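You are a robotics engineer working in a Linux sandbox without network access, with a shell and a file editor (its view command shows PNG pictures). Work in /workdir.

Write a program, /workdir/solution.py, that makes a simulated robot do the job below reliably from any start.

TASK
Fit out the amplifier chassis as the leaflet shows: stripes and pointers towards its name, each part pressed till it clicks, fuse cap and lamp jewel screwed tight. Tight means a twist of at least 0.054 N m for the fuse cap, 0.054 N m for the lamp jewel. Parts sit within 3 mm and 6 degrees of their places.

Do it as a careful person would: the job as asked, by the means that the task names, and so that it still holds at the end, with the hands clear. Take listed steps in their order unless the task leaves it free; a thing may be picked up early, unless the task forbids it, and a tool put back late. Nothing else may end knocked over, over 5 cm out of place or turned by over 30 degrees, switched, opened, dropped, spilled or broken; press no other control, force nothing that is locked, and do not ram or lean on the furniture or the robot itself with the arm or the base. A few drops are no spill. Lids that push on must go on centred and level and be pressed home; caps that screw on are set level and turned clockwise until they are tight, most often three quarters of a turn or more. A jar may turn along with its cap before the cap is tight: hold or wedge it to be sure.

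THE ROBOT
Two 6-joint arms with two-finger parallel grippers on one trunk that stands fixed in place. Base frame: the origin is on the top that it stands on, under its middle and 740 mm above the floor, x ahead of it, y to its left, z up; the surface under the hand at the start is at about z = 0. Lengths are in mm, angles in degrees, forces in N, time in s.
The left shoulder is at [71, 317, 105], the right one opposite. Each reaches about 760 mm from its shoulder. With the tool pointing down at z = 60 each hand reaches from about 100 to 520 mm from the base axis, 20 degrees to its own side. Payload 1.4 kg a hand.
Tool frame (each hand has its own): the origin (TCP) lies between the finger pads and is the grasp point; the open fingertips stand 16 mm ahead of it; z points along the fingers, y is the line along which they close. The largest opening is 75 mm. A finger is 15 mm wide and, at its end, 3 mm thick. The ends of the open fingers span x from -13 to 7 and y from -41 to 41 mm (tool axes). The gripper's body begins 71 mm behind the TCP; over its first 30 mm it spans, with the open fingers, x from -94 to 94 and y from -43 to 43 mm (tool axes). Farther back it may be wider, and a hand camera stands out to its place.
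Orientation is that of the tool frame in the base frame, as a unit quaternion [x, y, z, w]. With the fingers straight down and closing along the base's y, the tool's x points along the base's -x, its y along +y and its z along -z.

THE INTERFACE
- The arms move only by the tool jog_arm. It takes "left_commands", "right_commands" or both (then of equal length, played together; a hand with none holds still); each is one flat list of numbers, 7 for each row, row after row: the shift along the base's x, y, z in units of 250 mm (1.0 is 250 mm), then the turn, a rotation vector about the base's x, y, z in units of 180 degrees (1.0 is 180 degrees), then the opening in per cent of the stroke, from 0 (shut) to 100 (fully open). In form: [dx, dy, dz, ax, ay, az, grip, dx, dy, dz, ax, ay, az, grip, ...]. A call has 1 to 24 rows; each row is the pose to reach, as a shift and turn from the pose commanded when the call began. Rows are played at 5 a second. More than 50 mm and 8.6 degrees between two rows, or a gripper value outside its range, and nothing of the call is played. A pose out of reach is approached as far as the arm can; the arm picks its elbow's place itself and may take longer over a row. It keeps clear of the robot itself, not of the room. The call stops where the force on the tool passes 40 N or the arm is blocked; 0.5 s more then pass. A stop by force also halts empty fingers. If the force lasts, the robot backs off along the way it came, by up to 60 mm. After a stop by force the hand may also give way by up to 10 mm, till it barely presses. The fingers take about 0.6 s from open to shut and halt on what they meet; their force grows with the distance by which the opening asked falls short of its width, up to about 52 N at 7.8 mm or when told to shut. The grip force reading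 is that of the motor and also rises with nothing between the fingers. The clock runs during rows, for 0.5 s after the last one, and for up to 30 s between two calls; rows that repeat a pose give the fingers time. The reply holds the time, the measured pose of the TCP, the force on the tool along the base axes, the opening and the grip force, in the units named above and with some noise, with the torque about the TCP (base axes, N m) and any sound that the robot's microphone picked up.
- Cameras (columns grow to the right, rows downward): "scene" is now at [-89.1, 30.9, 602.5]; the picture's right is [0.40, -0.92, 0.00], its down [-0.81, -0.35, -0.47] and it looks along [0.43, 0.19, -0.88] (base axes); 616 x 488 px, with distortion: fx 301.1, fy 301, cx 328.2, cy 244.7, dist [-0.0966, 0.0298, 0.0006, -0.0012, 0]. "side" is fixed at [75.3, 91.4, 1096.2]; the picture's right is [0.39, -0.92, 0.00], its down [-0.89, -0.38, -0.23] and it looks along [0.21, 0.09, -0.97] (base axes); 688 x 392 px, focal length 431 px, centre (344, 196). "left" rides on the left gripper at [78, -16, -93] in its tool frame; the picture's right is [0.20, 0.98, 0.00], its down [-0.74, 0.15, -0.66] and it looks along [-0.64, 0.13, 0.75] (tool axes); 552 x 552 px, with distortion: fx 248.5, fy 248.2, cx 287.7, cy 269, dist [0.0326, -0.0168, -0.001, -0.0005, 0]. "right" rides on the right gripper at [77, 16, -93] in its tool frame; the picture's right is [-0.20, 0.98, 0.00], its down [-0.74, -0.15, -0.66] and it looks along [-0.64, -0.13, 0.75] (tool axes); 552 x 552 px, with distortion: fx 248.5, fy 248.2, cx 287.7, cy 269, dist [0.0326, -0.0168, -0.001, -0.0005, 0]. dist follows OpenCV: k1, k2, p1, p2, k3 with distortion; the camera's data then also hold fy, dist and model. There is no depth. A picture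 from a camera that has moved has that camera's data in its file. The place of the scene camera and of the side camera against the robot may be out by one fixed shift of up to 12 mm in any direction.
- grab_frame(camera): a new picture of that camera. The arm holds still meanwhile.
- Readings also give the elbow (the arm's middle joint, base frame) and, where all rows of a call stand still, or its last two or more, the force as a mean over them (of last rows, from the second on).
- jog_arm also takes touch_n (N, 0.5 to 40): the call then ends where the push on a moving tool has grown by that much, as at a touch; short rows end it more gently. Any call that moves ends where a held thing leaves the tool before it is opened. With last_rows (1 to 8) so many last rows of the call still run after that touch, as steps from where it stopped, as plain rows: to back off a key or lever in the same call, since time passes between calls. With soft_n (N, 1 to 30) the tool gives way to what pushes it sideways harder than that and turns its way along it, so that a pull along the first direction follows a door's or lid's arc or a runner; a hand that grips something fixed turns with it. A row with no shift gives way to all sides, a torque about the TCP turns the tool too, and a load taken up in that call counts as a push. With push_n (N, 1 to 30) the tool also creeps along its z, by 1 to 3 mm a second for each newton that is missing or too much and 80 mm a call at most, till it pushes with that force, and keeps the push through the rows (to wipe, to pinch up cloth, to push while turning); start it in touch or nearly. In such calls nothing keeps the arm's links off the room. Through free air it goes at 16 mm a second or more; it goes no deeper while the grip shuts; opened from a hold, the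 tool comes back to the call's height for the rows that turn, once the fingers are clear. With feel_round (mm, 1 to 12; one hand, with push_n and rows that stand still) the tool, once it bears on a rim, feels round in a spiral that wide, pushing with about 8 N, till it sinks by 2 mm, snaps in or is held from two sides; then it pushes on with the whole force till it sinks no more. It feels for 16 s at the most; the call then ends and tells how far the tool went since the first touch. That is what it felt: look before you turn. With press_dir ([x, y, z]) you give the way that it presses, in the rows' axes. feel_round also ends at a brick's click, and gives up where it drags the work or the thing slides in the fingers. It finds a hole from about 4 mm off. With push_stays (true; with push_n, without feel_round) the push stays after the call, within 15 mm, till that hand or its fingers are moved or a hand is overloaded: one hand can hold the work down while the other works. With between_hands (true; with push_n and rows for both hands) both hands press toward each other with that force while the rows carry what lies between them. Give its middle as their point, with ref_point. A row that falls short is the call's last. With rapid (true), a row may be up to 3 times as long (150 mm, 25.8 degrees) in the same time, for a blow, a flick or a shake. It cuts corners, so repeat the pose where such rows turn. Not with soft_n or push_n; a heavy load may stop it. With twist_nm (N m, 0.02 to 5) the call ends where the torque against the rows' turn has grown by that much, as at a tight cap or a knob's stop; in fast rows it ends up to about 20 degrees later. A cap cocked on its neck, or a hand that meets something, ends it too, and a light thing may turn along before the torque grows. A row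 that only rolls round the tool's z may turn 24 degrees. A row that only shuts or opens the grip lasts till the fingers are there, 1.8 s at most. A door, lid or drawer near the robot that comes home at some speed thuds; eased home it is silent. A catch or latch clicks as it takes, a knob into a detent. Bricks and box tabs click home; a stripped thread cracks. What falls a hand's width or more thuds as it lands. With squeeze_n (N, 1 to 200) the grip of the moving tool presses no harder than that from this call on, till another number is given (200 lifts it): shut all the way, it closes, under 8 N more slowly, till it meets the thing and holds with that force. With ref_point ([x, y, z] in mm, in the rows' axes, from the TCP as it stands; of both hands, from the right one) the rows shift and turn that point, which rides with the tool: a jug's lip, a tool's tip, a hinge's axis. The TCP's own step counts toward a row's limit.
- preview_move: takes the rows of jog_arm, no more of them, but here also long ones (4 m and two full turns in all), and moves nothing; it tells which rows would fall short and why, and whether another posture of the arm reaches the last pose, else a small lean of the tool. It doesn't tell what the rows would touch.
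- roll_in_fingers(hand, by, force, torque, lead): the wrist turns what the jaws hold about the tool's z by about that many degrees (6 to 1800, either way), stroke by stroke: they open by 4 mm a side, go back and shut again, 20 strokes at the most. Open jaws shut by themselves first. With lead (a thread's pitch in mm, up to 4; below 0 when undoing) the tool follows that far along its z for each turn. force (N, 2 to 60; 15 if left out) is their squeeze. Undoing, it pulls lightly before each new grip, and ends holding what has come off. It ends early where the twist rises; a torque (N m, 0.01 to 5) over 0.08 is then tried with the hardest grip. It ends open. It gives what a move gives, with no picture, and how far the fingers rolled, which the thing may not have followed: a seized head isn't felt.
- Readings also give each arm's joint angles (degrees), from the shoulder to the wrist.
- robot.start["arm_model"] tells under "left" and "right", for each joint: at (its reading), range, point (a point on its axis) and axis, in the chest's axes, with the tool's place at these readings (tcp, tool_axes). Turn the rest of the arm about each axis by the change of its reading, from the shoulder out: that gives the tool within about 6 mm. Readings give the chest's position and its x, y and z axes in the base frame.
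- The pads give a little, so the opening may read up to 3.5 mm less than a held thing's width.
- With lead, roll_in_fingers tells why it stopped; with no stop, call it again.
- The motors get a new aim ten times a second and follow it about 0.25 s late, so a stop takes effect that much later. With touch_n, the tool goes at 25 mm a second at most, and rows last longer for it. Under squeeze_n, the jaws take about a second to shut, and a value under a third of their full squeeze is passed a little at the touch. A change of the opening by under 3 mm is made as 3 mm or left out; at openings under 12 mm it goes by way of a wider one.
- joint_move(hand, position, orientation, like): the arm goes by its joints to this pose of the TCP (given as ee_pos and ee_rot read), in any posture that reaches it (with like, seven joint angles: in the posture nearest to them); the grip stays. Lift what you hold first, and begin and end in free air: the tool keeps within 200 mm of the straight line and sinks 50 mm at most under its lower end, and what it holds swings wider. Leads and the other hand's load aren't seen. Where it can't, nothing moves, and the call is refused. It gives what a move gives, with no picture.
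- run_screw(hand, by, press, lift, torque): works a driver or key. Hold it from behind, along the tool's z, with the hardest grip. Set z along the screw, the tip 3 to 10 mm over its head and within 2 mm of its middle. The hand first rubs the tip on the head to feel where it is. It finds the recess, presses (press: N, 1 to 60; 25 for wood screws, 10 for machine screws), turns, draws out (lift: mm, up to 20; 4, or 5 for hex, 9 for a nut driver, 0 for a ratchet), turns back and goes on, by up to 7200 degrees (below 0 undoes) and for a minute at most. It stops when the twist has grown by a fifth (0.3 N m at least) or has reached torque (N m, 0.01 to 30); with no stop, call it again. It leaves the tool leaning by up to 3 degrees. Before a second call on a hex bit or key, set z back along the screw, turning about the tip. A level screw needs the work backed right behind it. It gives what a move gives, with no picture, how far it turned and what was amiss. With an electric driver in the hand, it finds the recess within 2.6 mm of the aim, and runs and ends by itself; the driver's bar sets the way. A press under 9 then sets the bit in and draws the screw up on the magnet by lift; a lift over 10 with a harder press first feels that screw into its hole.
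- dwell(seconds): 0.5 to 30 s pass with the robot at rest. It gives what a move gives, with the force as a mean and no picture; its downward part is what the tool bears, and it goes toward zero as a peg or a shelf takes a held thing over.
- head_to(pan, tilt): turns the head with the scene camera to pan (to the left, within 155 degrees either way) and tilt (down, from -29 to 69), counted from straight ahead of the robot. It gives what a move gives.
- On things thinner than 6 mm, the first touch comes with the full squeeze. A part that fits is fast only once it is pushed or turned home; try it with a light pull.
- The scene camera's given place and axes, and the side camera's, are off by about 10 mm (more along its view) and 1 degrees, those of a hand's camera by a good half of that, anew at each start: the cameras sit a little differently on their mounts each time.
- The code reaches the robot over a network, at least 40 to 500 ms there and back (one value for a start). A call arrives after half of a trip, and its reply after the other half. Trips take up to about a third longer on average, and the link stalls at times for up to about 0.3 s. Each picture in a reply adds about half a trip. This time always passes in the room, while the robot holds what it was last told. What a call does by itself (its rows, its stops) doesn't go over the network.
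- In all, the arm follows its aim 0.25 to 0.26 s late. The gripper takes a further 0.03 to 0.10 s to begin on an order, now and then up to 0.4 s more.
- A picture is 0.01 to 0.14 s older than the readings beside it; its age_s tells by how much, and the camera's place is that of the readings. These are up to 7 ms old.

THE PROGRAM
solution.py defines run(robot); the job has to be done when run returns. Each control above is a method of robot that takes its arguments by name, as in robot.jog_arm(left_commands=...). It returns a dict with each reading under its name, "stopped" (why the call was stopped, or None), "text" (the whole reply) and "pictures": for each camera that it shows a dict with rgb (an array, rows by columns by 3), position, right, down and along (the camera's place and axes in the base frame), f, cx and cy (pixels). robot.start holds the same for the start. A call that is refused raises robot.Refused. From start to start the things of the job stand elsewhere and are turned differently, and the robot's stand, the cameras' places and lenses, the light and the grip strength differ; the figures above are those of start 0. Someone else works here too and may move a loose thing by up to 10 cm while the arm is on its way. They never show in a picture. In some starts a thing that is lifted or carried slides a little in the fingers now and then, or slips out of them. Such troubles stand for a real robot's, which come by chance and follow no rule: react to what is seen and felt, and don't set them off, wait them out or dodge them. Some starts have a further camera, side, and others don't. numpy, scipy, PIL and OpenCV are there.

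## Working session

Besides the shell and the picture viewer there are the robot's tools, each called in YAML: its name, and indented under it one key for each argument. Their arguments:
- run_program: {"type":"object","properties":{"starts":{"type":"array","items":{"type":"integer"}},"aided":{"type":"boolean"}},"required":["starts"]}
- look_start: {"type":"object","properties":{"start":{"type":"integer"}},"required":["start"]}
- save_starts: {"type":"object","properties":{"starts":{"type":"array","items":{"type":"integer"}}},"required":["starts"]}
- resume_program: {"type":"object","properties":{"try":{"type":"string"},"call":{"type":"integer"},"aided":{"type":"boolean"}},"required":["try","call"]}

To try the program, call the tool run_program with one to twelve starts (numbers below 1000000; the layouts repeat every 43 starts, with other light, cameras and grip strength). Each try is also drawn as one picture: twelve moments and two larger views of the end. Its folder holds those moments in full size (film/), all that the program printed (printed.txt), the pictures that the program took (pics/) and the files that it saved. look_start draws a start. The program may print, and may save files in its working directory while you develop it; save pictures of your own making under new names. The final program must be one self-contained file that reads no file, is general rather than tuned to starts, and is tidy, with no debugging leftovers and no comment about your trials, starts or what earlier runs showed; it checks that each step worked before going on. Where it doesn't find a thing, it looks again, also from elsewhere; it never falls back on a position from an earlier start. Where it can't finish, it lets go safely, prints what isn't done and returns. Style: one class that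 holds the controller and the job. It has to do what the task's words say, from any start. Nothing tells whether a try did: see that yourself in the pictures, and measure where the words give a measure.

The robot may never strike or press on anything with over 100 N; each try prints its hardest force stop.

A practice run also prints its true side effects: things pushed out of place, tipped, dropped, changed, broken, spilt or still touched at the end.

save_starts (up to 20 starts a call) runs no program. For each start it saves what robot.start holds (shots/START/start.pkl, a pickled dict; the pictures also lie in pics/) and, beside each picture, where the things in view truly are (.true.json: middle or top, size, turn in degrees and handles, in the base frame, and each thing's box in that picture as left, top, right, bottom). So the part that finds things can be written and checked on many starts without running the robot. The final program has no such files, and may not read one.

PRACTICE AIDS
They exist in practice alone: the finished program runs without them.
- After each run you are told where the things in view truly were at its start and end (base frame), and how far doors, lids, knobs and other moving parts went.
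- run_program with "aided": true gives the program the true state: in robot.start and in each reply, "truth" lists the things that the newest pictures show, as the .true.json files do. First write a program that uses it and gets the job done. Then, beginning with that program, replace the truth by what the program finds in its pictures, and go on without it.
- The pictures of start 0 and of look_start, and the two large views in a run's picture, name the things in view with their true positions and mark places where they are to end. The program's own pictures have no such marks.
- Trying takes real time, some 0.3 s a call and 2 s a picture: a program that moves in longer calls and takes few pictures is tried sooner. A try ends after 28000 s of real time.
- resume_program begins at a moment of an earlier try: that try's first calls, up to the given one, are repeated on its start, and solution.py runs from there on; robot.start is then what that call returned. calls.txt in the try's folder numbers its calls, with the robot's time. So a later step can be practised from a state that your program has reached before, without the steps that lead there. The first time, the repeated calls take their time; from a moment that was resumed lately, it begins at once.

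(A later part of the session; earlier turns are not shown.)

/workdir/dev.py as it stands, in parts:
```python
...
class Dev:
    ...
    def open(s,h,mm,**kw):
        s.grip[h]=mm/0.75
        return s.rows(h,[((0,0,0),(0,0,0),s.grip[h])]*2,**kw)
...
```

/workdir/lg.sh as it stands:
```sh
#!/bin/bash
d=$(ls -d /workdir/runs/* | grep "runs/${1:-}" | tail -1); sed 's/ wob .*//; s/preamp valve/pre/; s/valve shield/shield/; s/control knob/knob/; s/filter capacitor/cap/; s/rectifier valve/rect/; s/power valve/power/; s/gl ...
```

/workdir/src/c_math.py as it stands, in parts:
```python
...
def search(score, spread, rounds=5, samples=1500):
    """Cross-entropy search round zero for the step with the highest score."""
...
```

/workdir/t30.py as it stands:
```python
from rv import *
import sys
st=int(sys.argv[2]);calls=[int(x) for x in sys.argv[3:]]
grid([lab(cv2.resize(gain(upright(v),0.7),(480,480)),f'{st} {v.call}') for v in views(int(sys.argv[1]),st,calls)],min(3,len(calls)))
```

```bash
cd /workdir && W=150 ./lg.sh '033_start16$' | awk '($1>=92 && $1<=108) || ($1>=505 && $1<=545)'; W=150 ./lg.sh '033_start1$' | awk '($1>=85 && $1<=135)'
```

```text
 95 249s m True 0.68 0.37 cap at [0.2 390 -43.1] yaw 3.4 | err [0.2 0 -0.1] T 3 tilt 0 foot -43 known marks 0
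 99 260s m True 0.53 0.44 cap at [0.4 390.1 -43.2] yaw 3.3 | err [0.3 0.1 -0.2] T 3 tilt 0 foot -43 known marks 0
 101 265s opening 31.8
 101 265s PUT [72 31 0] yaw 0
 102 268s ! stopped in row 4 (left hand): the held thing left the tool; the commanded pose is now the md one
 102 268s SETBACK the left arm was stopped: stopped in row 4 (left hand): the held thing left the tool; the commanded pose is now the md one
 102 268s === seat 1 cap cpu 35
 102 268s LOCATE cap [10.4 398.8 61]
 505 1322s m True 0.64 0.33 shield at [-29.3 -256.8 -45] yaw 0 | err [-1.3 0.1 0] T -5 tilt 0 foot -45 marks 0
 507 1327s opening 27
 507 1327s PUT [-70 18 -1.5] yaw 40
 511 1338s held shield at [-70.2 17.5 72] yaw 40.1 tilt 0.3 | err [-0.1 0.5 0] T 35 tilt 0 foot 72 sup 0.30 0.34 apart 1.1 marks 7
 514 1345s held shield at [-70.3 18.7 64] yaw 40.5 tilt 0.2 | err [-0.2 0.6 0] T 35 tilt 0 foot 64 sup 0.31 0.35 apart 1.1 marks 7
 517 1358s lower [0.7 -0.7 0.8] F [0.6 -1 0.8]
 517 1358s gap [0.7 -0.7 0.8] F [0.6 -1 0.8]
 518 1360s gap [0.5 -0.8 0.4] F [1.1 0.2 6.6]
 519 1363s gap [0.6 -0.5 0.2] F [-1.2 0.6 11.7]
 520 1365s gap [0.2 -0.6 -0.6] F [-0.1 0.4 18.1]
 521 1367s gap [-0.3 -0.1 -3.9] F [0 0.2 20]
 522 1370s gap [-0.4 0.1 -9.5] F [1.3 0.2 19.1]
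 524 1375s gap [0 1.1 -2] F [0.2 -0.7 -0.9]
 524 1375s press False [0 1.1 -2]
 528 1384s held shield at [-70.1 17.5 77.7] yaw 40.1 tilt 1.3 | err [0.1 -1.2 -1.3] T 34 tilt 0 foot 78 sup 0.16 0.28 apart 33.3 SLID [-0.1 -0.4 13.4 
 531 1398s lower [0 0.7 0.4] F [-0.8 0.1 2.1]
 531 1398s gap [0 0.7 0.4] F [-0.8 0.1 2.1]
 532 1400s gap [0 1.1 0] F [-1.7 0.2 6.5]
 533 1402s gap [-0.4 0.4 -0.5] F [0.2 0 12.3]
 534 1405s gap [-0.4 1 -1.4] F [-0.5 -0.4 16.8]
 535 1407s gap [-0.3 1.8 -4.7] F [-0.3 0.4 20.3]
 536 1409s gap [-0.9 2.1 -8.4] F [-0.2 -0.9 22.4]
 537 1412s ! heard: snap
 538 1414s ! heard: pop
 538 1414s gap [0.1 0.2 -2.7] F [-0.6 -0.6 -0.6]
 538 1414s press True [0.1 0.2 -2.7]
 540 1418s === seat 11 fuse cpu 76
 541 1420s plan fuse [-77.6 -230.4 -44.6] left cost 7.3 tilt 0 az -170 h 39 yaw 20 final 0.1s
 541 1420s PICK left fuse at [-77.6 -230.4 -44.6] yaw 0 | err [-0.6 -0.4 0.4] T 0 tilt 0 foot -45
 545 1431s m True 0.41 0.30 fuse at [-77.4 -230.1 -45] yaw 0 | err [-0.4 -0.1 0] T 0 tilt 0 foot -45 marks 0
 85 184s gap [1 -0.2 -0.2] F [-1.7 0.3 -2]
 85 184s press True [1 -0.2 -0.2]
 87 187s === seat 1 cap cpu 26
 87 187s plan cap [-0.2 389.9 -43.1] left cost 4.9 tilt 20 az 70 h 63 yaw 0 final 0.2s
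 87 187s PICK left cap at [-0.2 389.9 -43.1] yaw 2.9 | err [-0.3 -0.1 -0.1] T 3 tilt 0 foot -43
 91 197s m True 0.57 0.58 cap at [-0.1 390.3 -43.1] yaw 2.9 | err [-0.2 0.3 -0.1] T 3 tilt 0 foot -43 known marks 0
 95 210s settle [-0.5 -1.3 0.2] [0.5 -0.3 1.8] [0.3 0.7 -0.3] q [-48.8 29.6 79.5 52.4 99.9 22.7]
 96 210s m True 0.53 0.54 cap at [-0.4 390.7 -43.1] yaw 2.9 | err [-0.4 0.7 -0.1] T 3 tilt 0 foot -43 known marks 0
 98 214s opening 31.4
 98 214s PUT [72 31 0] yaw 0
 104 232s settle [1.4 1.6 4.9] [1 1.4 4.6] [1.2 1.4 4.5] [1.5 1.9 4.9] q [6.1 15.7 82 76.8 111.2 75.2]
 104 232s SETBACK the left hand is caught on something
 104 232s === seat 1 cap cpu 27
 104 232s PUT [-0.1 390 -43] yaw 0
 107 240s held cap at [0.1 389.9 -37.6] yaw 0.1 tilt 0.5 | err [-0.1 0.6 0.4] T 6 tilt 0 foot -38 sup 0.14 0.51 apart 35.6 SLID [0.3 0.8 -18.1 0.7 -0.
 109 248s lower [0.9 0.8 10.2] F [0 0 2.3]
 110 250s felt -1.1
 113 255s held cap at [-0.1 389 -26.5] yaw 0.1 tilt 0.3 | err [-0.1 0.1 0.5] T 6 tilt 1 foot -28 sup 0.55 0.48 apart 0.1 marks 0
 115 262s lower [-0.2 1.3 -1] F [0.6 0.6 2.3]
 120 268s m True 0.52 0.55 cap at [0.9 389 -43.2] yaw 0 | err [0.9 -1 -0.2] T 5 tilt 0 foot -43 known marks 0
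 120 268s plan cap [0.9 389 -43.2] left cost 5.7 tilt 20 az 60 h 63 yaw 0 final 0.1s
 120 268s PICK left cap at [0.9 389 -43.2] yaw 0 | err [0.9 -1 -0.2] T 5 tilt 0 foot -43
 124 275s m True 0.65 0.50 cap at [0 389.6 -43.1] yaw 0 | err [0 -0.4 -0.1] T 5 tilt 0 foot -43 known marks 0
 128 285s m True 0.49 0.51 cap at [-0.1 389.8 -43] yaw 0 | err [-0.1 -0.3 0] T 5 tilt 0 foot -43 known marks 0
 130 289s opening 31.6
 130 289s PUT [72 31 0] yaw 0
 133 297s held cap at [72 30.5 24.3] yaw -0.2 tilt 0.3 | err [0.2 -0.6 1.3] T 5 tilt 0 foot 22 sup 0.50 0.49 apart 2.8 marks 5
```

```bash
cd /workdir && cat > t34.py <<'E'
# yaw at the last held view of each final put against the truth, and press forces
import re,glob,sys,collections,numpy as np
F=collections.defaultdict(list)
for d in sorted(sum((glob.glob(f'runs/{r}_start*') for r in sys.argv[1:]),[])):
    L=open(d+'/log.txt').read().split('\n');out=[];last=None;az=None;gaps=[]
    for l in L:
        m=re.search(r'plan (.*?) \[.* az (\S+) h (\S+) yaw',l)
        if 'PICK' in l: pass
        m=re.search(r'held (.*?) at .*? yaw (\S+) tilt.*true yaw (\S+)',l)
        if m: last=m;gaps=[]
        m=re.search(r'gap \[(\S+) (\S+) (\S+)\] F \[(\S+) (\S+) (\S+)\]',l)
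        if m: gaps.append([float(x) for x in m.groups()])
        if 'press True' in l and last:
            n=last[1]
            if n!='valve shield': out.append(f'{n[:3]} {float(last[2]):.0f}/{last[3]}')
            g=np.array(gaps);F[n].append((g[:,5].max(),g[:,2].min()))
    print(d[5:],' '.join(out))
for n,v in F.items():
    v=np.array(v);print(n,len(v),'F before click',np.percentile(v[:,0],[0,25,50,75,100]).round(),'lowest gap',np.sort(v[:,1])[:8])
E
python3 t34.py 030 033
```

```text
030_start1 
030_start10 fil -0/0 fil -0/0 pow -0/1 pow 0/3 rec 0/-3 pre 0/1
030_start11 fil 0/1
030_start14 fil 0/1 fil 0/1 rec -0/-1 pow -0/0 pow -0/0 pre 0/0 pre 0/0 pre -0/0 con 0/-1 con 0/2 con 0/0
030_start15 fil -0/-1 fil -0/0 pow -0/-1 pow -0/0
030_start16 fil 0/0 fil -0/0 pow -0/-1 pow -0/1 rec -0/-2
030_start20 fil -0/1 fil 0/1 pow -0/0 pow 0/1
030_start32 fil -0/0 fil 0/-1 pow 0/-1 pow 0/-3 rec -0/-2 pre -0/1
030_start42 fil -0/0 fil 0/0 pow 0/0 pow -0/0 rec 1/0 pre 0/0 pre 0/1 pre 0/1
030_start5 
030_start8 fil 0/0 fil -0/0 pow -0/1 rec 0/0
030_start9 fil 0/0 fil 0/0 rec -0/0 pow -0/0 pow -0/0 pre -0/0 pre -0/-1 pre 0/0 con 0/-1 con -0/0 con 0/0
033_start1 fil 0/0 fil -0/5 pow 0/1 pow 0/-1 rec -0/0 pre 0/0 pre -0/-2 pre -0/0 con 0/2 con -0/-1 con 1/1
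033_start10 fil -0/0 fil 0/0 pow -0/-1 pow -0/-1 rec -1/-3 pre 0/0 pre 0/0 pre 0/1 con 0/-1 con 0/0 con 0/1
033_start11 fil 0/0
033_start16 fil 0/0 fil -0/0 pow -0/1 pow 0/1 rec -0/-2 pre -1/-2 pre 0/3 pre 0/0 con -0/0 con -0/-2 con -0/0
033_start5 fil 0/0 fil 0/1 pow -1/0 pow -0/0 rec 0/0 pre -0/-1 pre 0/0 pre -0/0 con 0/1 con 0/-3 con 0/1
033_start8 fil 0/1 fil -0/0 pow -1/1 rec -0/1 pow -0/1 pre -0/-4 pre 0/1 pre -0/0 con 0/4 con 1/-1 con -0/0
filter capacitor 30 F before click [ 8. 12. 13. 15. 17.] lowest gap [-0.9 -0.8 -0.6 -0.6 -0.6 -0.5 -0.4 -0.4]
power valve 27 F before click [12. 18. 19. 19. 20.] lowest gap [-2.  -1.  -0.6 -0.4 -0.4 -0.3 -0.2 -0.2]
rectifier valve 12 F before click [13. 19. 19. 19. 27.] lowest gap [-4.6 -0.3 -0.3 -0.3 -0.3 -0.2 -0.1 -0. ]
preamp valve 26 F before click [12. 12. 13. 14. 16.] lowest gap [-0.8 -0.5 -0.4 -0.3 -0.3 -0.2 -0.1 -0.1]
valve shield 24 F before click [16. 18. 19. 21. 22.] lowest gap [-8.4 -5.  -4.4 -4.3 -4.2 -3.6 -3.4 -3.3]
control knob 21 F before click [ 9. 13. 15. 16. 17.] lowest gap [-2.6 -1.8 -1.5 -1.4 -1.3 -1.1 -0.8 -0.7]
```

```bash
cd /workdir && W=140 ./lg.sh '033_start8$' | grep -E " (pre|knob) " | grep -vE "^ *43 " | awk '{$2="";print}' | sed 's/ at \[[^]]*\]//; s/tilt 0 foot.*known/known/; s/foot.*sup/sup/' | head -70
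```

```text
44  m True 0.86 0.58 pre yaw 0 | err [-0.1 -0.1 0.1] T 8 tilt 0 foot -41 marks 0
44  m True 0.87 0.50 pre yaw 0 | err [-0.2 0.1 0] T -12 tilt 0 foot -41 marks 0
44  m True 0.83 0.51 pre yaw 0 | err [-0.2 0.1 0.2] T 9 tilt 0 foot -41 marks 0
44  m True 0.95 0.63 knob yaw -5.9 | err [-0.1 0.1 0.8] T -5 known marks 0
44  m True 0.80 0.64 knob yaw -6.1 | err [-0.1 0.1 0.8] T -6 known marks 0
44  m True 0.64 0.68 knob yaw -2 | err [0.1 0.1 0.9] T -1 known marks 0
340  === seat 5 pre cpu 58
344  m True 0.54 0.33 pre yaw 7 | err [0.2 -0.1 0] T 8 known marks 5
348  m True 0.59 0.36 pre yaw -12.1 | err [0.3 0.1 0] T -12 known marks 0
352  m True 0.62 0.36 pre yaw 8.2 | err [0 0.1 0] T 9 known marks 0
352  plan pre [-76.8 229.9 -41] left cost 4.8 tilt 0 az 90 h 38 yaw 0 final 0.2s
352  plan pre [-76.7 310.1 -41] left cost 4.8 tilt 20 az 40 h 37 yaw 0 final 0.2s
352  plan pre [-77 390.1 -41] left cost 4.8 tilt 20 az 40 h 37 yaw 0 final 0.2s
352  PICK left pre yaw 8.2 | err [0 0.1 0] T 9 tilt 0 foot -41
356  m True 0.61 0.37 pre yaw 9.3 | err [0.3 0.3 0] T 9 known marks 0
361  m True 0.60 0.45 pre yaw 13.4 | err [0.2 0.4 0] T 9 known marks 0
368  held pre yaw -0.7 tilt 0.2 | err [-0.5 0.6 0.6] T -5 tilt 0 sup 0.27 0.34 apart 2.6 marks 9
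371  held pre yaw -0.2 tilt 0.2 | err [0.2 0 0.7] T -4 tilt 0 sup 0.29 0.39 apart 1.3 marks 9
379  === seat 6 pre cpu 62
379  plan pre [-76.7 229.9 -41] left cost 4.7 tilt 0 az 90 h 38 yaw 0 final 0.2s
379  plan pre [-76.7 310.1 -41] left cost 4.7 tilt 0 az 90 h 38 yaw 0 final 0.2s
379  PICK left pre yaw 7 | err [0.3 -0.1 0] T 8 tilt 0 foot -41
383  m True 0.53 0.40 pre yaw 7 | err [0.1 -0.9 0] T 8 known marks 0
387  m True 0.63 0.37 pre yaw 7 | err [-0.3 0.1 0] T 8 known marks 0
390  m True 0.63 0.39 pre yaw 7 | err [-0.3 0.1 0] T 8 known marks 0
395  held pre yaw 0 tilt 0.3 | err [0.5 -0.3 -0.3] T 1 tilt 1 sup 0.27 0.35 apart 12.8 marks 5
399  held pre yaw 0.1 tilt 0.3 | err [0.4 -0.3 -0.4] T 1 tilt 1 sup 0.29 0.38 apart 3.9 marks 5
407  === seat 7 pre cpu 64
407  plan pre [-76.5 310.1 -41] left cost 4.4 tilt 10 az 60 h 38 yaw 0 final 0.2s
407  PICK left pre yaw -12.1 | err [0.5 0.1 0] T -12 tilt 0 foot -41
411  m True 0.48 0.41 pre yaw -12.1 | err [0.1 0.2 0] T -12 known marks 0
416  m True 0.61 0.38 pre yaw -12.1 | err [0.1 0.4 0] T -12 known marks 0
422  held pre yaw 0 tilt 0.2 | err [-0.3 -0.1 0.5] T 0 tilt 0 sup 0.24 0.37 apart 1.8 marks 5
425  held pre yaw -0.2 | err [0.2 -0.5 -0.3] T 0 tilt 0 sup 0.32 0.43 apart 2 marks 4
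834  === seat 14 knob cpu 85
834  plan knob [0 -230 -44.2] left cost 7.6 tilt 0 az -80 h 21 yaw 0 final 0.1s
834  plan knob [0.2 -310 -44.2] left cost 9.8 tilt 10 az -150 h 21 yaw 0 final 0.1s
834  plan knob [0.6 -390 -44.1] right cost 19.3 tilt 0 az -10 h 21 yaw 350 via [-160 -210 -50] 0.3s
834  PICK left knob yaw -5.7 | err [0 0 0.8] T -5 tilt 0 foot -45
840  m True 0.71 0.64 knob yaw -4.5 | err [0.2 -0.4 0] T -5 known marks 0
843  m True 0.54 0.56 knob yaw -3.3 | err [0 -0.6 0] T -5 known marks 0
848  held knob yaw -5.9 tilt 0.2 | err [0.8 -0.8 1.5] T -2 tilt 0 sup 0.42 0.47 apart 2.3 marks 3
853  held knob yaw 0 tilt 0.3 | err [0.7 -0.5 1.5] T 4 tilt 0 sup 0.43 0.47 apart 2.3 marks 5
861  === seat 15 knob cpu 87
861  plan knob [0.2 -310 -44.2] left cost 9.4 tilt 10 az -160 h 21 yaw 0 final 0.1s
861  plan knob [0.6 -390 -44.1] right cost 19.3 tilt 0 az -10 h 21 yaw 0 via [-160 -210 -50] 0.3s
861  PICK left knob yaw -5.9 | err [0.2 0 0.8] T -6 tilt 0 foot -45
866  m True 0.82 0.64 knob yaw -5.7 | err [-0.6 -0.2 0] T -6 known marks 0
869  m True 0.76 0.66 knob yaw -5 | err [-0.9 -0.3 0] T -6 known marks 0
874  held knob yaw 0.5 tilt 0.4 | err [-0.5 -0.2 -0.6] T -1 tilt 1 sup 0.43 0.42 apart 0.4 marks 4
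877  held knob yaw 0.7 tilt 0.3 | err [0.2 -0.5 -0.2] T -1 tilt 0 sup 0.49 0.48 apart 0.7 marks 3
886  === seat 16 knob cpu 89
886  plan knob [0.6 -390 -44.1] right cost 9 tilt 0 az -10 h 21 yaw 0 final 0.1s
886  PICK right knob yaw -1.8 | err [0.6 0 0.9] T -1 tilt 0 foot -45
892  m True 0.44 0.69 knob yaw -1.7 | err [0.4 -0.3 0] T -1 known marks 0
896  m True 0.39 0.53 knob yaw -1.5 | err [0.7 -0.5 0] T -1 known marks 0
901  held knob yaw -0.2 tilt 0.3 | err [1 -0.3 0.9] T 0 tilt 0 sup 0.49 0.51 apart 1.1 marks 5
906  held knob yaw -0.3 | err [0.6 -0.4 0.6] T 0 tilt 0 sup 0.49 0.52 apart 1.2 marks 5
```

```bash
cd /workdir && for r in 030 033; do for d in runs/${r}_start*; do b=$(basename $d); W=220 ./lg.sh "$b\$" | grep -E "held|PICK" | grep -vE "shield|fuse|jewel" | grep -B1 SLID | grep -v '^--' | awk -v b=$b '{$2="";print b,$0}' | sed 's/ at \[[^]]*\]//; s/tilt [0-9]* foot.*apart/ap/; s/marks.*//; s/_start/:/'; done; done | cut -c1-130 | head -60; grep -n "def make_kind" -A62 src/c_math.py
```

```text
030:10 306  held power yaw 0.1 | err [4.1 -0.4 5.7] T 99 ap 17.3 
030:10 315  held power yaw 100 tilt 5.4 | err [-0.7 1.4 1.5] T -161 ap 14.4 SLID [-5.6 0 -4.4 0 5.5 0] 
030:10 515  held pre yaw -0.2 tilt 0.3 | err [0 0.1 0.2] T 0 ap 16.9 
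030:10 518  held pre yaw 0.1 tilt 8.3 | err [-0.3 4.7 5.7] T 0 ap 15.9 SLID [0 8.6 5.7 8.1 0 0] 
030:10 526  held pre yaw -0.1 tilt 5.5 | err [0.3 -0.4 10.4] T 0 ap 9.4 SLID [0 -3.2 5.2 5.3 0 0] 
030:10 667  held pre yaw 69.9 | err [-0.9 0 10.1] T 70 ap 4.2 
030:10 673  held pre yaw 70 tilt 11.7 | err [-0.8 -0.2 1.2] T 70 ap 12.1 SLID [0 -5.9 -8.1 -11.9 0 0] 
030:16 215  PICK left power yaw 0.8 tilt 100.4 head -178 | err [1.4 0.8 -0.6] T -175 tilt 92 foot -54
030:16 236  held power yaw -60.7 tilt 17.3 | err [1.3 -1.8 6.7] T -53 ap 31.8 SLID [15 0.2 2.4 0.2 -17.6 0] 
030:16 240  held power yaw -60.8 | err [2.1 -3.4 6.2] T -53 ap 8.5 
030:16 246  held power yaw -60.8 tilt 3.9 | err [0.5 -0.5 8.6] T -53 ap 7.1 SLID [-5.9 -0.1 2.3 0 3.9 0] 
030:16 578  held power yaw 130 tilt 0.6 | err [-0.7 -0.7 8.4] T 140 ap 2.7 
030:16 584  held power yaw 130 | err [-2.9 1.2 -4.4] T 140 ap 5.1 SLID [2.7 0 -11.9 0 0.2 0] 
030:16 763  PICK left pre yaw -14.6 | err [-1 -2.5 0.2] T -11 tilt 0 foot -41
030:16 777  held pre yaw -9.1 tilt 2.7 | err [5.9 2.5 -4.7] T -4 ap 5.4 SLID [7.4 3.2 -4.3 1.4 -2.6 -9.1] 
030:16 806  held pre yaw -0.7 tilt 0.3 | err [0.4 -0.5 0] T -4 ap 8.4 
030:16 809  held pre yaw -6.9 tilt 5.7 | err [4.1 1.1 0.7] T -3 ap 8.5 SLID [7 3.4 0.7 2.9 -5.2 -6.7] 
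030:16 879  held pre yaw 30.6 tilt 0.4 | err [-2.9 4.2 -1.5] T 96 ap 6.1 
030:16 885  held pre yaw 30.4 tilt 12.5 | err [-0.3 1.3 1.3] T 95 ap 5.9 SLID [-0.1 2.6 3.9 12.6 0.6 0] 
030:20 389  PICK left rect yaw -58 tilt 78.5 head -59 | err [-0.5 1.9 -5.3] T -160 tilt 71 foot -4
030:20 408  held rect yaw -88.6 tilt 76.6 head -92 | err [0.4 -2.5 1.4] T 159 ap 17.5 SLID [3.9 0.7 9.2 1.6 -9.4 0] 
030:32 509  PICK left power yaw 5.1 | err [-8.4 7.8 0] T -9 tilt 0 foot -43
030:32 528  held power yaw -19.1 tilt 0.4 | err [2 -0.4 -2] T -22 ap 8.5 SLID [7.3 -2.3 -1.7 0 -0.3 -19] 
030:32 656  held rect yaw -60.9 tilt 0.3 | err [-2.3 -3.7 -1.7] T 163 ap 7.1 
030:32 663  held rect yaw -61.2 tilt 4.1 | err [-2.3 -2.3 -12.7] T 163 ap 7.1 SLID [-4.3 -0.7 -10.5 -0.7 3.9 0] 
030:32 686  PICK left rect yaw -90.1 tilt 78.6 head -99 | err [-1.1 -2.1 6.7] T 81 tilt 86 foot -56
030:32 709  held rect yaw 39.8 tilt 3.3 | err [1.2 0.5 -1.8] T -170 ap 14.8 SLID [4.7 -0.1 -3.5 0.1 3.2 0] 
030:32 754  held rect yaw -17.5 tilt 0.3 | err [-3.3 -1.6 -0.1] T -39 ap 4 
030:32 757  held rect yaw -17.4 tilt 3.1 | err [-2.2 2 -2.7] T -38 ap 7.1 SLID [-0.7 7 -2.4 2.9 0.3 0] 
030:32 768  PICK left rect yaw -35.6 | err [-2.8 1.6 -0.1] T -38 tilt 0 foot -43
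030:32 782  held rect yaw -1.1 tilt 3 | err [-1.1 -0.4 0.7] T -3 ap 5.1 SLID [5.1 0 -0.7 0 -3.6 -1.1] 
030:32 849  held pre yaw 0.2 | err [-0.9 0.2 1.2] T 0 ap 3.2 
030:32 853  held pre yaw 0.4 tilt 8.3 | err [0.2 0 0.3] T 0 ap 6.8 SLID [4.8 -1.8 -0.9 -2.9 -7.8 0.1] 
030:9 111  PICK left cap yaw -179.3 tilt 90.1 head 1 | err [-1.1 0.3 1.1] T 1 tilt 90 foot -50
030:9 128  held cap yaw 97.1 tilt 88.7 head 179 | err [1.1 2.6 1.8] T 164 ap 5.8 SLID [1.3 0.2 -1.7 0.2 -1.4 0] 
033:1 87  PICK left cap yaw 2.9 | err [-0.3 -0.1 -0.1] T 3 tilt 0 foot -43
033:1 107  held cap yaw 0.1 tilt 0.5 | err [-0.1 0.6 0.4] T 6 ap 35.6 SLID [0.3 0.8 -18.1 0.7 -0.3 0] 
033:1 805  PICK right knob yaw -1.8 | err [-0.3 0.3 0.8] T -1 tilt 0 foot -45
033:1 822  held knob yaw 9.3 tilt 0.8 | err [-0.2 1.2 -0.2] T 28 ap 5.8 SLID [-2.5 2.9 0.3 0.7 0.6 0] 
033:10 304  held power yaw -30.1 tilt 0.4 | err [-1.9 0.7 -1] T 141 ap 5 
033:10 310  held power yaw -29.7 tilt 3 | err [-0.6 0 1.8] T 141 ap 5.2 SLID [4.1 0 3.8 0 -3.1 0] 
033:10 485  PICK left pre yaw 7.1 | err [0 0.3 0] T 8 tilt 0 foot -41
033:10 504  held pre yaw 0.3 tilt 9.7 | err [0.3 5.7 0.1] T 1 ap 13.2 SLID [0 10.8 0.2 9.5 0 0] 
033:10 599  held pre yaw -99.9 tilt 0.2 | err [4.7 -0.1 -1.5] T -99 ap 2 
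033:10 606  held pre yaw -99.8 tilt 8.9 | err [0.2 0.7 0.1] T -99 ap 9.8 SLID [0 -8.7 2.1 -8.7 0 0] 
033:11 165  held cap yaw 50.5 tilt 0.9 | err [0.3 6.5 2.1] T -66 ap 4.7 
033:11 171  held cap yaw 50.2 tilt 5.9 | err [-0.7 1 0.8] T -66 ap 5.6 SLID [-7.6 -4.4 -1.4 -2.9 4.9 0] 
033:16 174  PICK left power yaw 5.2 tilt 91.4 head -175 | err [1.7 0.8 0.6] T -175 tilt 92 foot -54
033:16 196  held power yaw -39.8 tilt 8.3 | err [2.3 -1.9 0.3] T -31 ap 14.2 SLID [12.7 0 0.6 0 -8.7 0] 
033:8 216  PICK left rect yaw 7.1 | err [-1.6 0.5 0.3] T 7 tilt 0 foot -43
033:8 230  held rect yaw 0 tilt 0.7 | err [-0.3 -0.2 -0.2] T 1 ap 15.8 SLID [-0.1 -0.1 -6.9 0.5 -0.4 0] 
413:def make_kind(name, facts):
414-    kind = make_shape(facts["profile"], facts["rims"])
415-    vars(kind).update(facts, name=name)
416-    kind.dabs = paint_dabs(kind)
417-    styles = list(product(range(-90, 91, 10), kind.grips, [kind.depth], [kind.bare]))
418-    kind.grasps = ways_to_hold(kind, styles)
419-    styles += product([*range(-130, -40, 10), *range(50, 131, 10)], kind.side_grips, SIDE_DEPTHS, [-99])
420-    kind.side_grasps = ways_to_hold(kind, styles)
421-    radii, heights = np.transpose(kind.profile)
422-    kind.width = 2 * np.interp(kind.grips + kind.side_grips, heights, radii).min()
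423-    kind.opening = 2 * kind.radius + FINGER_GAP
424-    kind.hand = np.vstack([gripper_points(kind.opening), finger_points(kind.width)])
425-    tilts = turn("y", np.arange(80, 101)) @ shift(0, 0, -kind.height / 2)
426-    lowest = carry(tilts, kind.cloud)[..., 2].min(1)
427-    kind.lying = shift(0, 0, -lowest.max()) @ tilts[lowest.argmax()]
428-    kind.screwed = kind.rest > 0 and not kind.push
429-    return kind
430-
431-
432-def make_spot(landmark, local, sunk=0.0, fixture=None, kind=None):
433-    """A place for a part: its pose there and how deep it sits; a spot for one kind is that kind's seat."""
434-    return SimpleNamespace(landmark=landmark, local=local, sunk=sunk, fixture=fixture, kind=kind,
435-                           final=kind is not None, done=False)
436-
437-
438-def suits(spot, part):
439-    return spot.kind is part.kind if spot.final else spot.fixture.name == part.kind.holder
440-
441-
442-def middle(part):
443-    return carry(part.pose, [(0, 0, part.kind.height / 2)])[0]
444-
445-
446-def level(kind, pose):
447-    """A level frame in the middle of a part with this pose; its x points the way that the part leans."""
448-    return shift(*carry(pose, [(0, 0, kind.height / 2)])[0]) @ turn("z", heading(pose[:3, 2]))
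449-
450-
451-def is_upright(pose):
452-    return pose[2, 2] > 0.96
453-
454-
455-def turn_costs(here, there):
456-    """From the costs of all grasps at two places: those of each move, by hand, style, azimuth and turn on the way."""
457-    count = len(AZIMUTHS)
458-    return here[..., None] + there[..., (np.arange(count)[:, None] + np.arange(count)) % count]
459-
```

```bash
cd /workdir && W=175 ./lg.sh '033_start10$' | awk '($1>=485 && $1<=522) || ($1>=595 && $1<=622)' | awk '{$2="";print}'; W=175 ./lg.sh '033_start1$' | awk '($1>=805 && $1<=835)'| awk '{$2="";print}'; python3 t30.py 33 10 495 504 507 520 599 606
```

```text
485  m True 0.61 0.44 pre at [-77.1 390.5 -41] yaw 5 | err [-0.2 0.5 0] T 6 tilt 0 foot -41 known marks 3
485  plan pre [-77 230.3 -41] left cost 4.5 tilt 0 az 90 h 38 yaw 0 final 0.1s
485  plan pre [-77.3 310.3 -41] left cost 4.7 tilt 0 az 90 h 38 yaw 0 final 0.2s
485  plan pre [-77.1 390.5 -41] left cost 5.2 tilt 10 az 80 h 38 yaw 0 final 0.2s
485  PICK left pre at [-77 230.3 -41] yaw 7.1 | err [0 0.3 0] T 8 tilt 0 foot -41
489  m True 0.51 0.31 pre at [-77.5 229.3 -41] yaw 7.1 | err [-0.5 -0.7 0] T 8 tilt 0 foot -41 known marks 0
493  settle [1.5 0.3 1.6] [0.1 -1 -0.8] [0.5 -0.4 0.5] q [-55.8 13.7 106 55.6 90.9 40.4]
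494  m True 0.63 0.39 pre at [-77.6 230.4 -41] yaw 7.1 | err [-0.6 0.4 0] T 8 tilt 0 foot -41 known marks 0
498  m True 0.63 0.42 pre at [-77.4 229.1 -41] yaw 7.1 | err [-0.3 -0.9 0] T 8 tilt 0 foot -41 known marks 0
500  opening 19.8
500  PUT [-70 18 2] yaw 0
504  held pre at [-70.7 29.5 22.5] yaw 0.3 tilt 9.7 | err [0.3 5.7 0.1] T 1 tilt 0 foot 22 sup 0.19 0.29 apart 13.2 SLID [0 10.8 0.2 9.5 0 0] marks 5
507  held pre at [-70.5 17.8 14.5] yaw 0 tilt 0.2 | err [0.3 4.7 -1.5] T 0 tilt 9 foot 14 sup 0.30 0.33 apart 2.4 marks 5
509  lower [1.2 -0.1 5.5] F [-1.2 1.2 2.7]
509  gap [1.2 -0.1 5.5] F [-1.2 1.2 2.7]
510  gap [0.5 1.3 4.7] F [1.1 0.7 9]
511  gap [0.3 1.5 4.2] F [0.8 0.2 13.8]
512  gap [0.2 1.4 3.6] F [-0.7 1.5 19.1]
513  gap [-0.9 1.3 1.9] F [0.5 1.8 23]
514  gap [-2.1 1.1 -0.5] F [0.6 2 25.6]
516  gap [1.3 -0.1 5.4] F [-0.7 1.1 4.7]
516  press False [1.3 -0.1 5.4]
520  held pre at [-71.1 17 14.6] yaw 0.2 | err [-0.2 5 -1.4] T 1 tilt 9 foot 14 sup 0.33 0.33 apart 2.5 marks 5
522  lower [1.8 1.4 5.6] F [-0.4 0.7 2.9]
522  gap [1.8 1.4 5.6] F [-0.4 0.7 2.9]
595  SETBACK a pre does not go into its place
595  === seat 5 pre cpu 79
596  PUT [-77.6 230.2 -41] yaw 260
599  held pre at [-77.3 230.6 -21.5] yaw -99.9 tilt 0.2 | err [4.7 -0.1 -1.5] T -99 tilt 9 foot -21 sup 0.22 0.27 apart 2 marks 3
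601  lower [0.3 0.4 5.1] F [0.5 0.5 3.6]
602  felt -1.9
606  held pre at [-86.2 231.4 -28.6] yaw -99.8 tilt 8.9 | err [0.2 0.7 0.1] T -99 tilt 9 foot -30 sup 0.22 0.33 apart 9.8 SLID [0 -8.7 2.1 -8.7 0 0] marks 3
608  lower [0.9 0.6 -0.8] F [-0.8 -0.4 1]
613  m True 0.53 0.37 pre at [-77.1 230.6 -41] yaw -100 | err [-0.1 -0.4 0] T -99 tilt 0 foot -41 marks 3
617  m True 0.58 0.50 pre at [-77.3 230.1 -41.1] yaw -98.7 | err [-0.2 -0.9 -0.1] T -99 tilt 0 foot -41 known marks 3
617  plan pre [-77.3 230.1 -41.1] left cost 6.1 tilt 10 az 80 h 38 yaw 0 final 0.1s
617  plan pre [-76.9 310.3 -41] left cost 5 tilt 0 az -260 h 38 yaw 0 final 0.2s
617  plan pre [-76.8 390.6 -41] left cost 6.3 tilt 20 az 70 h 37 yaw 0 final 0.1s
617  PICK left pre at [-76.9 310.3 -41] yaw -8.6 | err [0.1 0.3 0] T -10 tilt 0 foot -41
621  m True 0.51 0.29 pre at [-77 310.3 -41] yaw -8.6 | err [0 0.3 0] T -10 tilt 0 foot -41 known marks 0
805  === seat 16 knob cpu 70
805  plan knob [-0.3 -389.7 -44.2] right cost 19.4 tilt 0 az -230 h 21 yaw 10 via [-160 -210 -50] 0.3s
805  PICK right knob at [-0.3 -389.7 -44.2] yaw -1.8 | err [-0.3 0.3 0.8] T -1 tilt 0 foot -45
812  m True 0.82 0.52 knob at [-0.7 -389.9 -45] yaw -2.8 | err [-0.7 0.1 0] T -1 tilt 0 foot -45 known marks 0
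816  settle [-0.6 -1.1 -0.6] [1 0 -0.2] [0 0.4 -0.2] q [35.9 14.6 111.8 54.2 86.6 -91]
817  m True 0.78 0.50 knob at [-0.6 -389.9 -44.9] yaw -2.8 | err [-0.6 0.1 0.1] T -1 tilt 0 foot -45 known marks 0
819  opening 23.9
819  PUT [-160 -210 -50] yaw 9
822  held knob at [-163.2 -206.6 -39.2] yaw 9.3 tilt 0.8 | err [-0.2 1.2 -0.2] T 28 tilt 1 foot -39 sup 0.20 0.34 apart 5.8 SLID [-2.5 2.9 0.3 0.7 0.6 0] marks 6
826  held knob at [-159.7 -210.1 -45.3] yaw 9.3 | err [-0.7 0.8 -0.3] T 28 tilt 1 foot -45 sup 0.33 0.34 apart 0.4 marks 6
828  lower [-0.6 0.5 -0.1] F [0.5 0.3 1.3]
833  m True 0.58 0.55 knob at [-159.1 -210.1 -50] yaw 24.9 | err [-0.1 0.9 0] T 28 tilt 0 foot -50 known marks 6
833  === seat 16 knob cpu 72
833  plan knob [-159.1 -210.1 -50] left cost 6.8 tilt 0 az 0 h 21 yaw 0 final 0.1s
833  PICK left knob at [-159.1 -210.1 -50] yaw 24.9 | err [-0.1 0.9 0] T 28 tilt 0 foot -50
```

View /workdir/v/a.png

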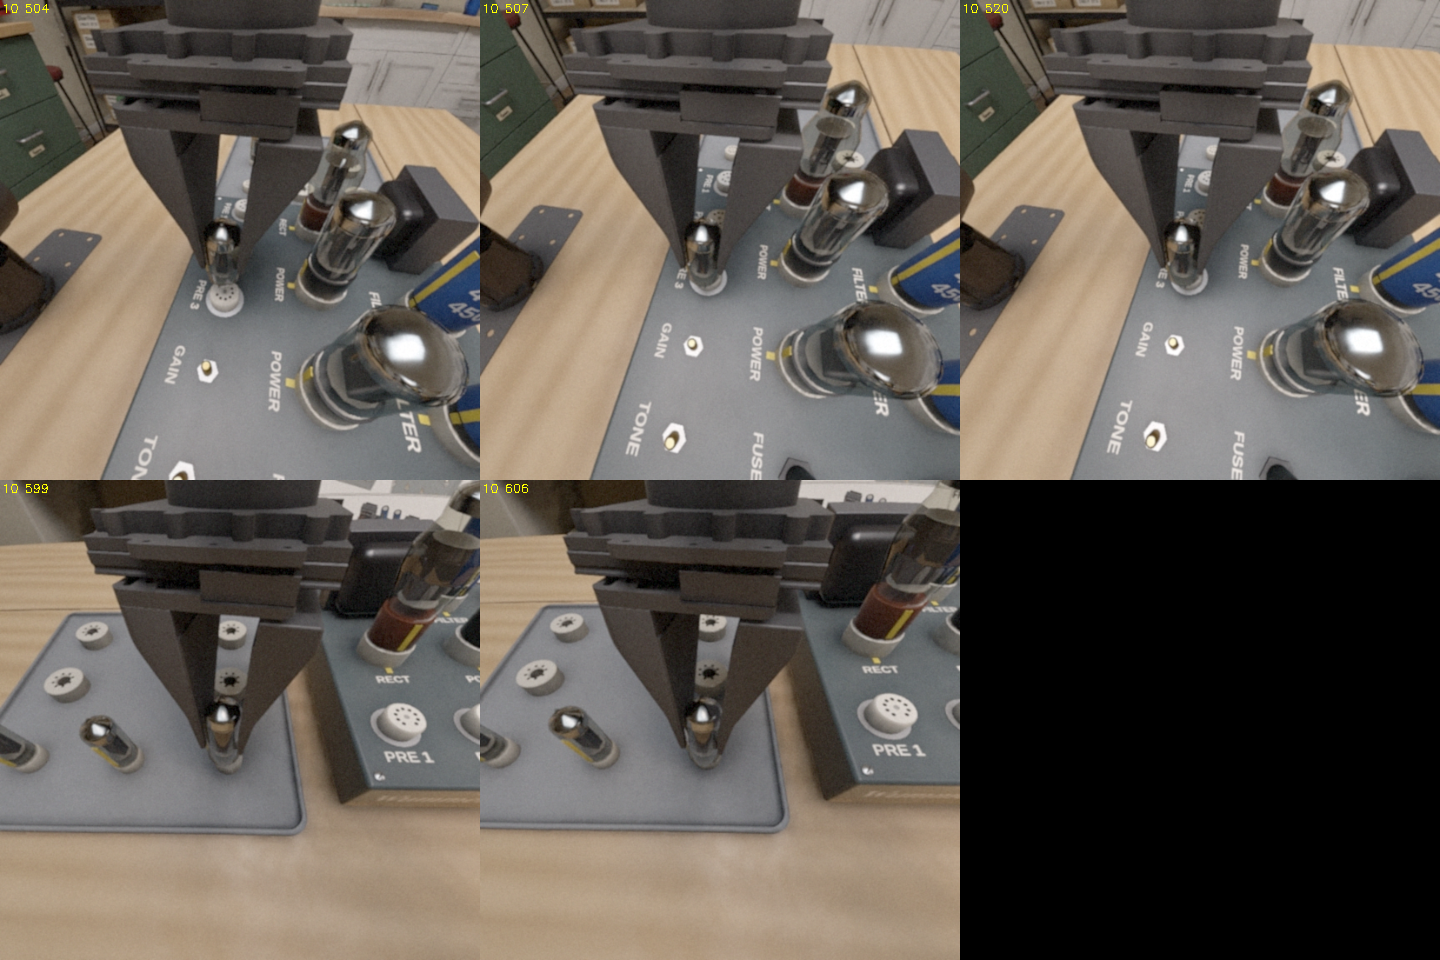

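```bash
cd /workdir && cat rv.py; sed -n 1,200p vis.py | head -70; grep -n "def fit_outline" -A62 src/c_math.py; grep -n "def paint_dabs" -A28 src/c_math.py; grep -n "def tints" -A22 src/c_math.py
```

```text
"""offline access to the views of a job run"""
from vis import *
import devjob,glob
from devjob import rundir,restored,f1
def views(run,start=None,calls=None):
    d=rundir(run,start);out=[]
    grabs=[int(l.split()[0]) for l in open(d+'/calls.txt') if 'grab_frame' in l]
    pics=sorted((f for f in glob.glob(d+'/pics/*.png') if int(f.split('/')[-1].split('_')[0])),key=lambda f:int(f.split('/')[-1].split('_')[0]))
    name=dict(zip(grabs[::-1],pics[::-1]))
    for w in pickle.load(open(d+'/views.pkl','rb')):
        if calls is not None and w['call'] not in calls: continue
        v=SimpleNamespace(**w);v.rgb=np.ascontiguousarray(cv2.imread(name[v.call])[...,::-1]).astype(np.float32)
        v.grey=v.rgb.mean(2);v.free=np.ones(v.grey.shape,np.float32);v.gradients=gradients(v.rgb)
        c=v.places[0][:3,3];v.W=v.places[0]@shift(-(290 if c[0]<315 else 340),-round(c[1]/50)*50,-50)
        AmplifierFitter.mask_gripper(SimpleNamespace(finger_lines=lambda h,o:AmplifierFitter.finger_lines(None,h,o)),v)
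        out.append(v)
    return out
def state(run,v,start=None):
    cks=sorted(int(f.split('ck')[-1][:-4]) for f in glob.glob(rundir(run,start)+'/ck*.pkl'))
    A=restored(run,max([c for c in cks if c<=v.call] or cks[:1]),None,start);A.places=list(v.places);A.truth=v.truth
    for p,(n,pose,sunk) in zip(A.parts,v.parts): p.pose=pose;p.sunk=sunk
    return A
def nearest(v,name):
    ts=[t for t in v.truth if t['name']==name]
    return min(ts,key=lambda t:np.linalg.norm(carry(v.W,[t['centre']])[0]-v.tool[:3,3]))
from core import *
import pickle,mont
np.set_printoptions(precision=2,suppress=True,linewidth=170)
def vcam(v,C,half,res=None,n=300,up=(0,0,1)):
    """virtual camera at the view's place, looking at C; returns picture and projector"""
    C=np.array(C,float);o=v.pose[:3,3];z=unit(C-o);x=unit(np.cross(z,up));y=np.cross(z,x)
    g=(np.arange(n)-(n-1)/2)*2*half/n
    P=C+g[None,:,None]*x+g[:,None,None]*y
    uv=project(v,P).astype(np.float32);im=cv2.remap(np.ascontiguousarray(v.rgb).astype(np.uint8),uv[...,0],uv[...,1],cv2.INTER_CUBIC)
    D=np.linalg.norm(C-o)
    def pr(X):
        d=np.asarray(X,float)-o;return np.stack([d@x,d@y],-1)/(d@z)[...,None]*D*n/(2*half)+(n-1)/2
    pr.ray=lambda u:(o,unit(C+(u[0]-(n-1)/2)*2*half/n*x+(u[1]-(n-1)/2)*2*half/n*y-o))
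    return np.ascontiguousarray(im[...,::-1]),pr
def dots(im,p,c=(0,255,0)):
    for u in np.reshape(p,(-1,2)):
        if 0<=u[0]<im.shape[1]-1 and 0<=u[1]<im.shape[0]-1: im[int(round(u[1])),int(round(u[0]))]=c
def circ(x,y,z,r,n=40):
    a=np.linspace(0,2*np.pi,n,endpoint=False);return np.c_[x+r*np.cos(a),y+r*np.sin(a),a*0+z]
def box(x0,x1,y0,y1,z0,z1,n=30):
    c=np.array([(x,y,z) for x in(x0,x1) for y in (y0,y1) for z in (z0,z1)],float)
    return np.concatenate([np.linspace(c[i],c[i^b],n) for i in range(8) for b in(1,2,4) if i<i^b])
def lab(im,t): cv2.putText(im,str(t),(2,12),0,0.4,(0,255,255),1);return im
def gain(im,g=0.6): return (255*(im/255.)**g).astype(np.uint8)
def ray(v,u):
    K=np.array([[v.focal[0],0,v.centre[0]],[0,v.focal[1],v.centre[1]],[0,0,1]])
    n=cv2.undistortPointsIter(np.array(u,float).reshape(-1,1,2),K,np.array(v.dist,float),None,None,(3,20,1e-9)).reshape(2)
    return v.pose[:3,3],unit(v.pose[:3,:3]@[*n,1])
def onz(v,u,z):
    o,d=ray(v,u);return o+d*(z-o[2])/d[2]
def load(run,start=None):
    import glob
    d=sorted(glob.glob(f'/workdir/runs/{run:03d}_start{"*" if start is None else start}'))[0]
    D=pickle.load(open(d+'/views.pkl','rb'))
    A=AmplifierFitter(SimpleNamespace(start=pickle.load(open('/workdir/shots/0/start.pkl','rb'))))
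    vars(A).update(D['state'])
    for v in D['views']:
        v.rgb=v.rgb.astype(np.float32);v.grey=v.rgb.mean(2);v.free=v.free.astype(np.float32);v.gradients=gradients(v.rgb)
        if hasattr(v,'hand'): A.place_view(v)
    return A,D['views']
def upright(v): return np.ascontiguousarray(v.rgb[::-1,::-1,::-1]).astype(np.uint8)
def axis_frame(foot,top):
    z=unit(np.array(top,float)-foot);x=unit(np.cross([0.01,1,0.02],z));T=shift(*foot);T[:3,:3]=np.c_[x,np.cross(z,x),z];return T
def side(v,T,H,R=24,res=0.2,lo=-8):
    e=carry(inverse(T),[v.pose[:3,3]])[0];s=unit(np.array([-e[1],e[0],0]))
    z=np.arange(H+12,lo,-res);r=np.arange(-R,R,res)
    P=z[:,None,None]*[0,0,1]+r[None,:,None]*s
    uv=project(v,carry(T,P)).astype(np.float32);im=gain(cv2.remap(v.rgb.astype(np.uint8),uv[...,0],uv[...,1],cv2.INTER_CUBIC))[...,::-1].copy()
    for zz in range(0,int(H)+1,5):
        y=int(round((H+12-zz)/res));cv2.line(im,(0,y),(12 if zz%10 else 6,y),(0,255,0),1)
        if zz%10==0: cv2.putText(im,str(zz),(7,y+4),0,0.35,(0,255,255),1)
    def pr(X):
        d=X-e;n=np.cross(s,[0,0,1]);Y=e+d*((-e@n)/(d@n))[:,None];return np.c_[(Y@s+R)/res,(H+12-Y[:,2])/res]
    return im,pr,e
_D={}
def data(st):
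    if not _D: _D.update(pickle.load(open('/workdir/data.pkl','rb')))
    D=_D[st];A=AmplifierFitter(SimpleNamespace(start=pickle.load(open('/workdir/shots/0/start.pkl','rb'))));vars(A).update(D['state']);V=[]
    for w in D['views']:
        v=SimpleNamespace(**vars(w));v.rgb=v.rgb.astype(np.float32);v.grey=v.rgb.mean(2);v.free=v.free.astype(np.float32);v.gradients=gradients(v.rgb);V.append(v)
    return A,V,D['truth'],D['W']
STARTS=(10,11,16,20,28,32,34,42,15)
_C=[]
def close(run=None,n=None):
    if not _C: _C.extend(pickle.load(open('/workdir/close.pkl','rb')))
    out=[]
    for w in _C:
        if (run is None or w.run==run) and (n is None or w.n in np.atleast_1d(n)):
            v=SimpleNamespace(**vars(w));v.rgb=v.rgb.astype(np.float32);v.grey=v.rgb.mean(2);v.free=v.free.astype(np.float32);v.gradients=gradients(v.rgb);out.append(v)
    return out
178:def fit_outline(outlines, spread, reaches=(12, 5, 2.5), mean=None):
179-    """Fits the step of a rigid thing's frame that lays its outline on the edges of one or more views.
180-
181-    outlines(step) gives (view, frame, points, tangents, signs) for each view. Returns the step,
182-    the information that the edges give on it and the share of the outline that lies on an edge."""
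183-    spread = np.maximum(spread, 1e-3)
184-    mean = np.zeros(6) if mean is None else mean
185-    step, information, support = np.zeros(6), np.zeros((6, 6)), 0.0
186-    for reach in reaches:
187-        found = []
188-        for view, frame, points, tangents, signs in outlines(step):
189-            if len(points):
190-                pixels = project(view, carry(frame, points))
191-                normals = unit(project(view, carry(frame, points + 0.1 * tangents)) - pixels)[:, ::-1] * [1, -1]
192-                slopes = np.einsum("ni,nij->nj", normals, pixel_slopes(view, frame, points))
193-                found.append((slopes, *edge_candidates(view, pixels, normals, signs, reach)))
194-        if not found:
195-            return step, np.zeros((6, 6)), 0.0
196-        slopes, offsets, weights = (np.concatenate(column) for column in zip(*found))
197-        move = np.zeros(6)
198-        if reach > 3:
199-            lags = np.arange(-reach - 3, reach + 3.1, 0.25)
200-            table = (weights[..., None] * np.exp(-0.5 * ((lags - offsets[..., None]) / (0.4 + reach / 12)) ** 2)).max(1)
201-
202-            def score(moves):
203-                index = np.clip(np.round((moves @ slopes.T - lags[0]) * 4).astype(int), 0, len(lags) - 1)
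204-                prior = (((step + moves - mean) / spread) ** 2).sum(1)
205-                return table[np.arange(len(table)), index].sum(1) - 0.004 * len(table) * prior
206-
207-            pixel_gain = np.sqrt((slopes ** 2).mean(0)) + 1e-9
208-            move = search(score, np.minimum(spread, 0.6 * reach / pixel_gain))
209-        for sigma in (1.0, 0.8, 0.6, 0.5, 0.5):
210-            gaps = offsets - (slopes @ move)[:, None]
211-            pull = weights * np.exp(-0.5 * (gaps / sigma) ** 2)
212-            support = pull.max(1).mean()
213-            pull = pull / (pull.sum(1, keepdims=True) + 0.15)
214-            information = slopes.T * pull.sum(1) @ slopes
215-            move = move + np.linalg.solve(information + np.diag(spread ** -2.0),
216-                                          slopes.T @ (pull * gaps).sum(1) - (step + move - mean) / spread ** 2)
217-        step = to_step(to_pose(step) @ to_pose(move))
218-    return step, information, support
219-
220-
221-# ---------------------------------------------------------------- shapes
222-
223-
224-def spread_along(line, pitch):
225-    """Points at most a pitch apart along a polyline."""
226-    line = np.asarray(line, float)
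227-    pieces = [np.linspace(a, b, int(np.linalg.norm(b - a) / pitch) + 1, endpoint=False) for a, b in zip(line, line[1:])]
228-    return np.vstack(pieces + [line[-1:]])
229-
230-
231-def turned_points(profile, pitch):
232-    """Points on the body that a profile (radius, height) sweeps round the z axis."""
233-    rings = []
234-    for radius, height in spread_along(profile, pitch):
235-        angles = np.linspace(0, 2 * np.pi, int(2 * np.pi * radius / pitch) + 1, endpoint=False)
236-        rings.append(np.stack([radius * np.cos(angles), radius * np.sin(angles), np.full_like(angles, height)], 1))
237-    return np.vstack(rings)
238-
239-
240-def box_points(x0, x1, y0, y1, z0, z1, pitch):
384:def paint_dabs(kind):
385-    """Where a kind's colours show and where not: towards the eye, aside, height, tint, share of the score."""
386-    radii, heights = np.transpose(kind.profile)
387-    dabs = []
388-    for radius, low, high, tint in kind.paints:
389-        levels = np.linspace(low, high, 2 + int((high - low) / 14))
390-        share = 0.5 / len(levels) / len(kind.paints)
391-        for z, side in product(levels, (-1, 1)):
392-            beside = np.interp(z, heights, radii) + 7
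393-            dabs.append((0.85 * radius, side * 0.5 * radius, z, TINTS.index(tint), share))
394-            dabs.append((0, side * beside, min(z, kind.height - 4), TINTS.index(tint), -share / 2))
395-    return np.array(dabs, np.float32)
396-
397-
398-def ways_to_hold(kind, styles):
399-    """The tool's poses in a part's frame, by style (tilt, height and depth of the grip, lowest fingertip) and azimuth."""
400-    tilt, grip, depth, bare = np.transpose(styles)
401-    tools = shift(0, 0, grip) @ turn("y", 180 - tilt) @ shift(1.5, 0, -depth)
402-    tips = carry(tools, [(-5, 0, 16), (5.5, 0, 16), (-17, 0, 1)])[..., 2].min(1)
403-    palm = carry(tools, spread_along(PALM, 5))
404-    beside = np.linalg.norm(palm[..., :2], axis=-1) > kind.radius + 6
405-    usable = (tips >= bare) & (beside | (np.abs(palm[..., 2] - kind.height / 2) > kind.height / 2 + 6)).all(1)
406-    cosine, sine = np.abs(np.cos(np.radians(tilt))) + 1e-3, np.abs(np.sin(np.radians(tilt))) + 1e-3
407-    lengthwise = np.where(np.abs(tilt) < 90, kind.height - tips, grip + 16) + 14
408-    retreat = np.minimum(lengthwise / cosine, (kind.radius + 30 - depth * sine) / sine)
409-    return SimpleNamespace(tool=turn("z", AZIMUTHS) @ tools[usable, None], retreat=retreat[usable], tilt=tilt[usable],
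410-                           cost=(np.minimum(np.abs(tilt), 70)[usable] / 45) ** 2 + (depth[usable] - kind.depth).clip(0) ** 3 / 400)
411-
412-
91:def tints(rgb):
92-    """How well each pixel shows each of the TINTS; its colour is given in units of the trays' grey."""
93-    red, green, blue = cv2.split(np.log(cv2.GaussianBlur(rgb, (0, 0), 1.0) + 0.03))
94-    ramp = lambda value, none, full: np.clip((value - none) / (full - none), 0, 1)
95-    reddish, bluish = ramp(red - green, 0.35, 0.6), ramp(blue - red, 0.25, 0.5)
96-    plain = (1 - reddish) * (1 - bluish)
97-    cream = ramp(green - blue, 0.04, 0.1) * ramp(red - green, 0.16, 0.11) * ramp(green, -0.6, -0.35)
98-    yellow = ramp(green - blue, 0.4, 0.7) * ramp(red - green, 0.4, 0.25)
99-    dark, smoky = ramp(green, -0.4, -0.85) * plain, ramp(green, -0.08, -0.35) * plain
100-    return np.array([dark, smoky, bluish, reddish, cream, yellow], np.float16)
101-
102-
103-def in_sight(view, points):
104-    return sample(view.free, project(view, points)) > 0.99
105-
106-
107-def pixel_slopes(view, frame, points):
108-    """How the pixels of points move (n x 2 x 6) as their frame takes a small step."""
109-    nudged = frame @ to_pose(np.eye(6) * 0.01)
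110-    return np.moveaxis(project(view, carry(nudged, points)) - project(view, carry(frame, points)), 0, -1) / 0.01
111-
112-
113-def level_grid(centre, half_x, half_y, pitch):
```

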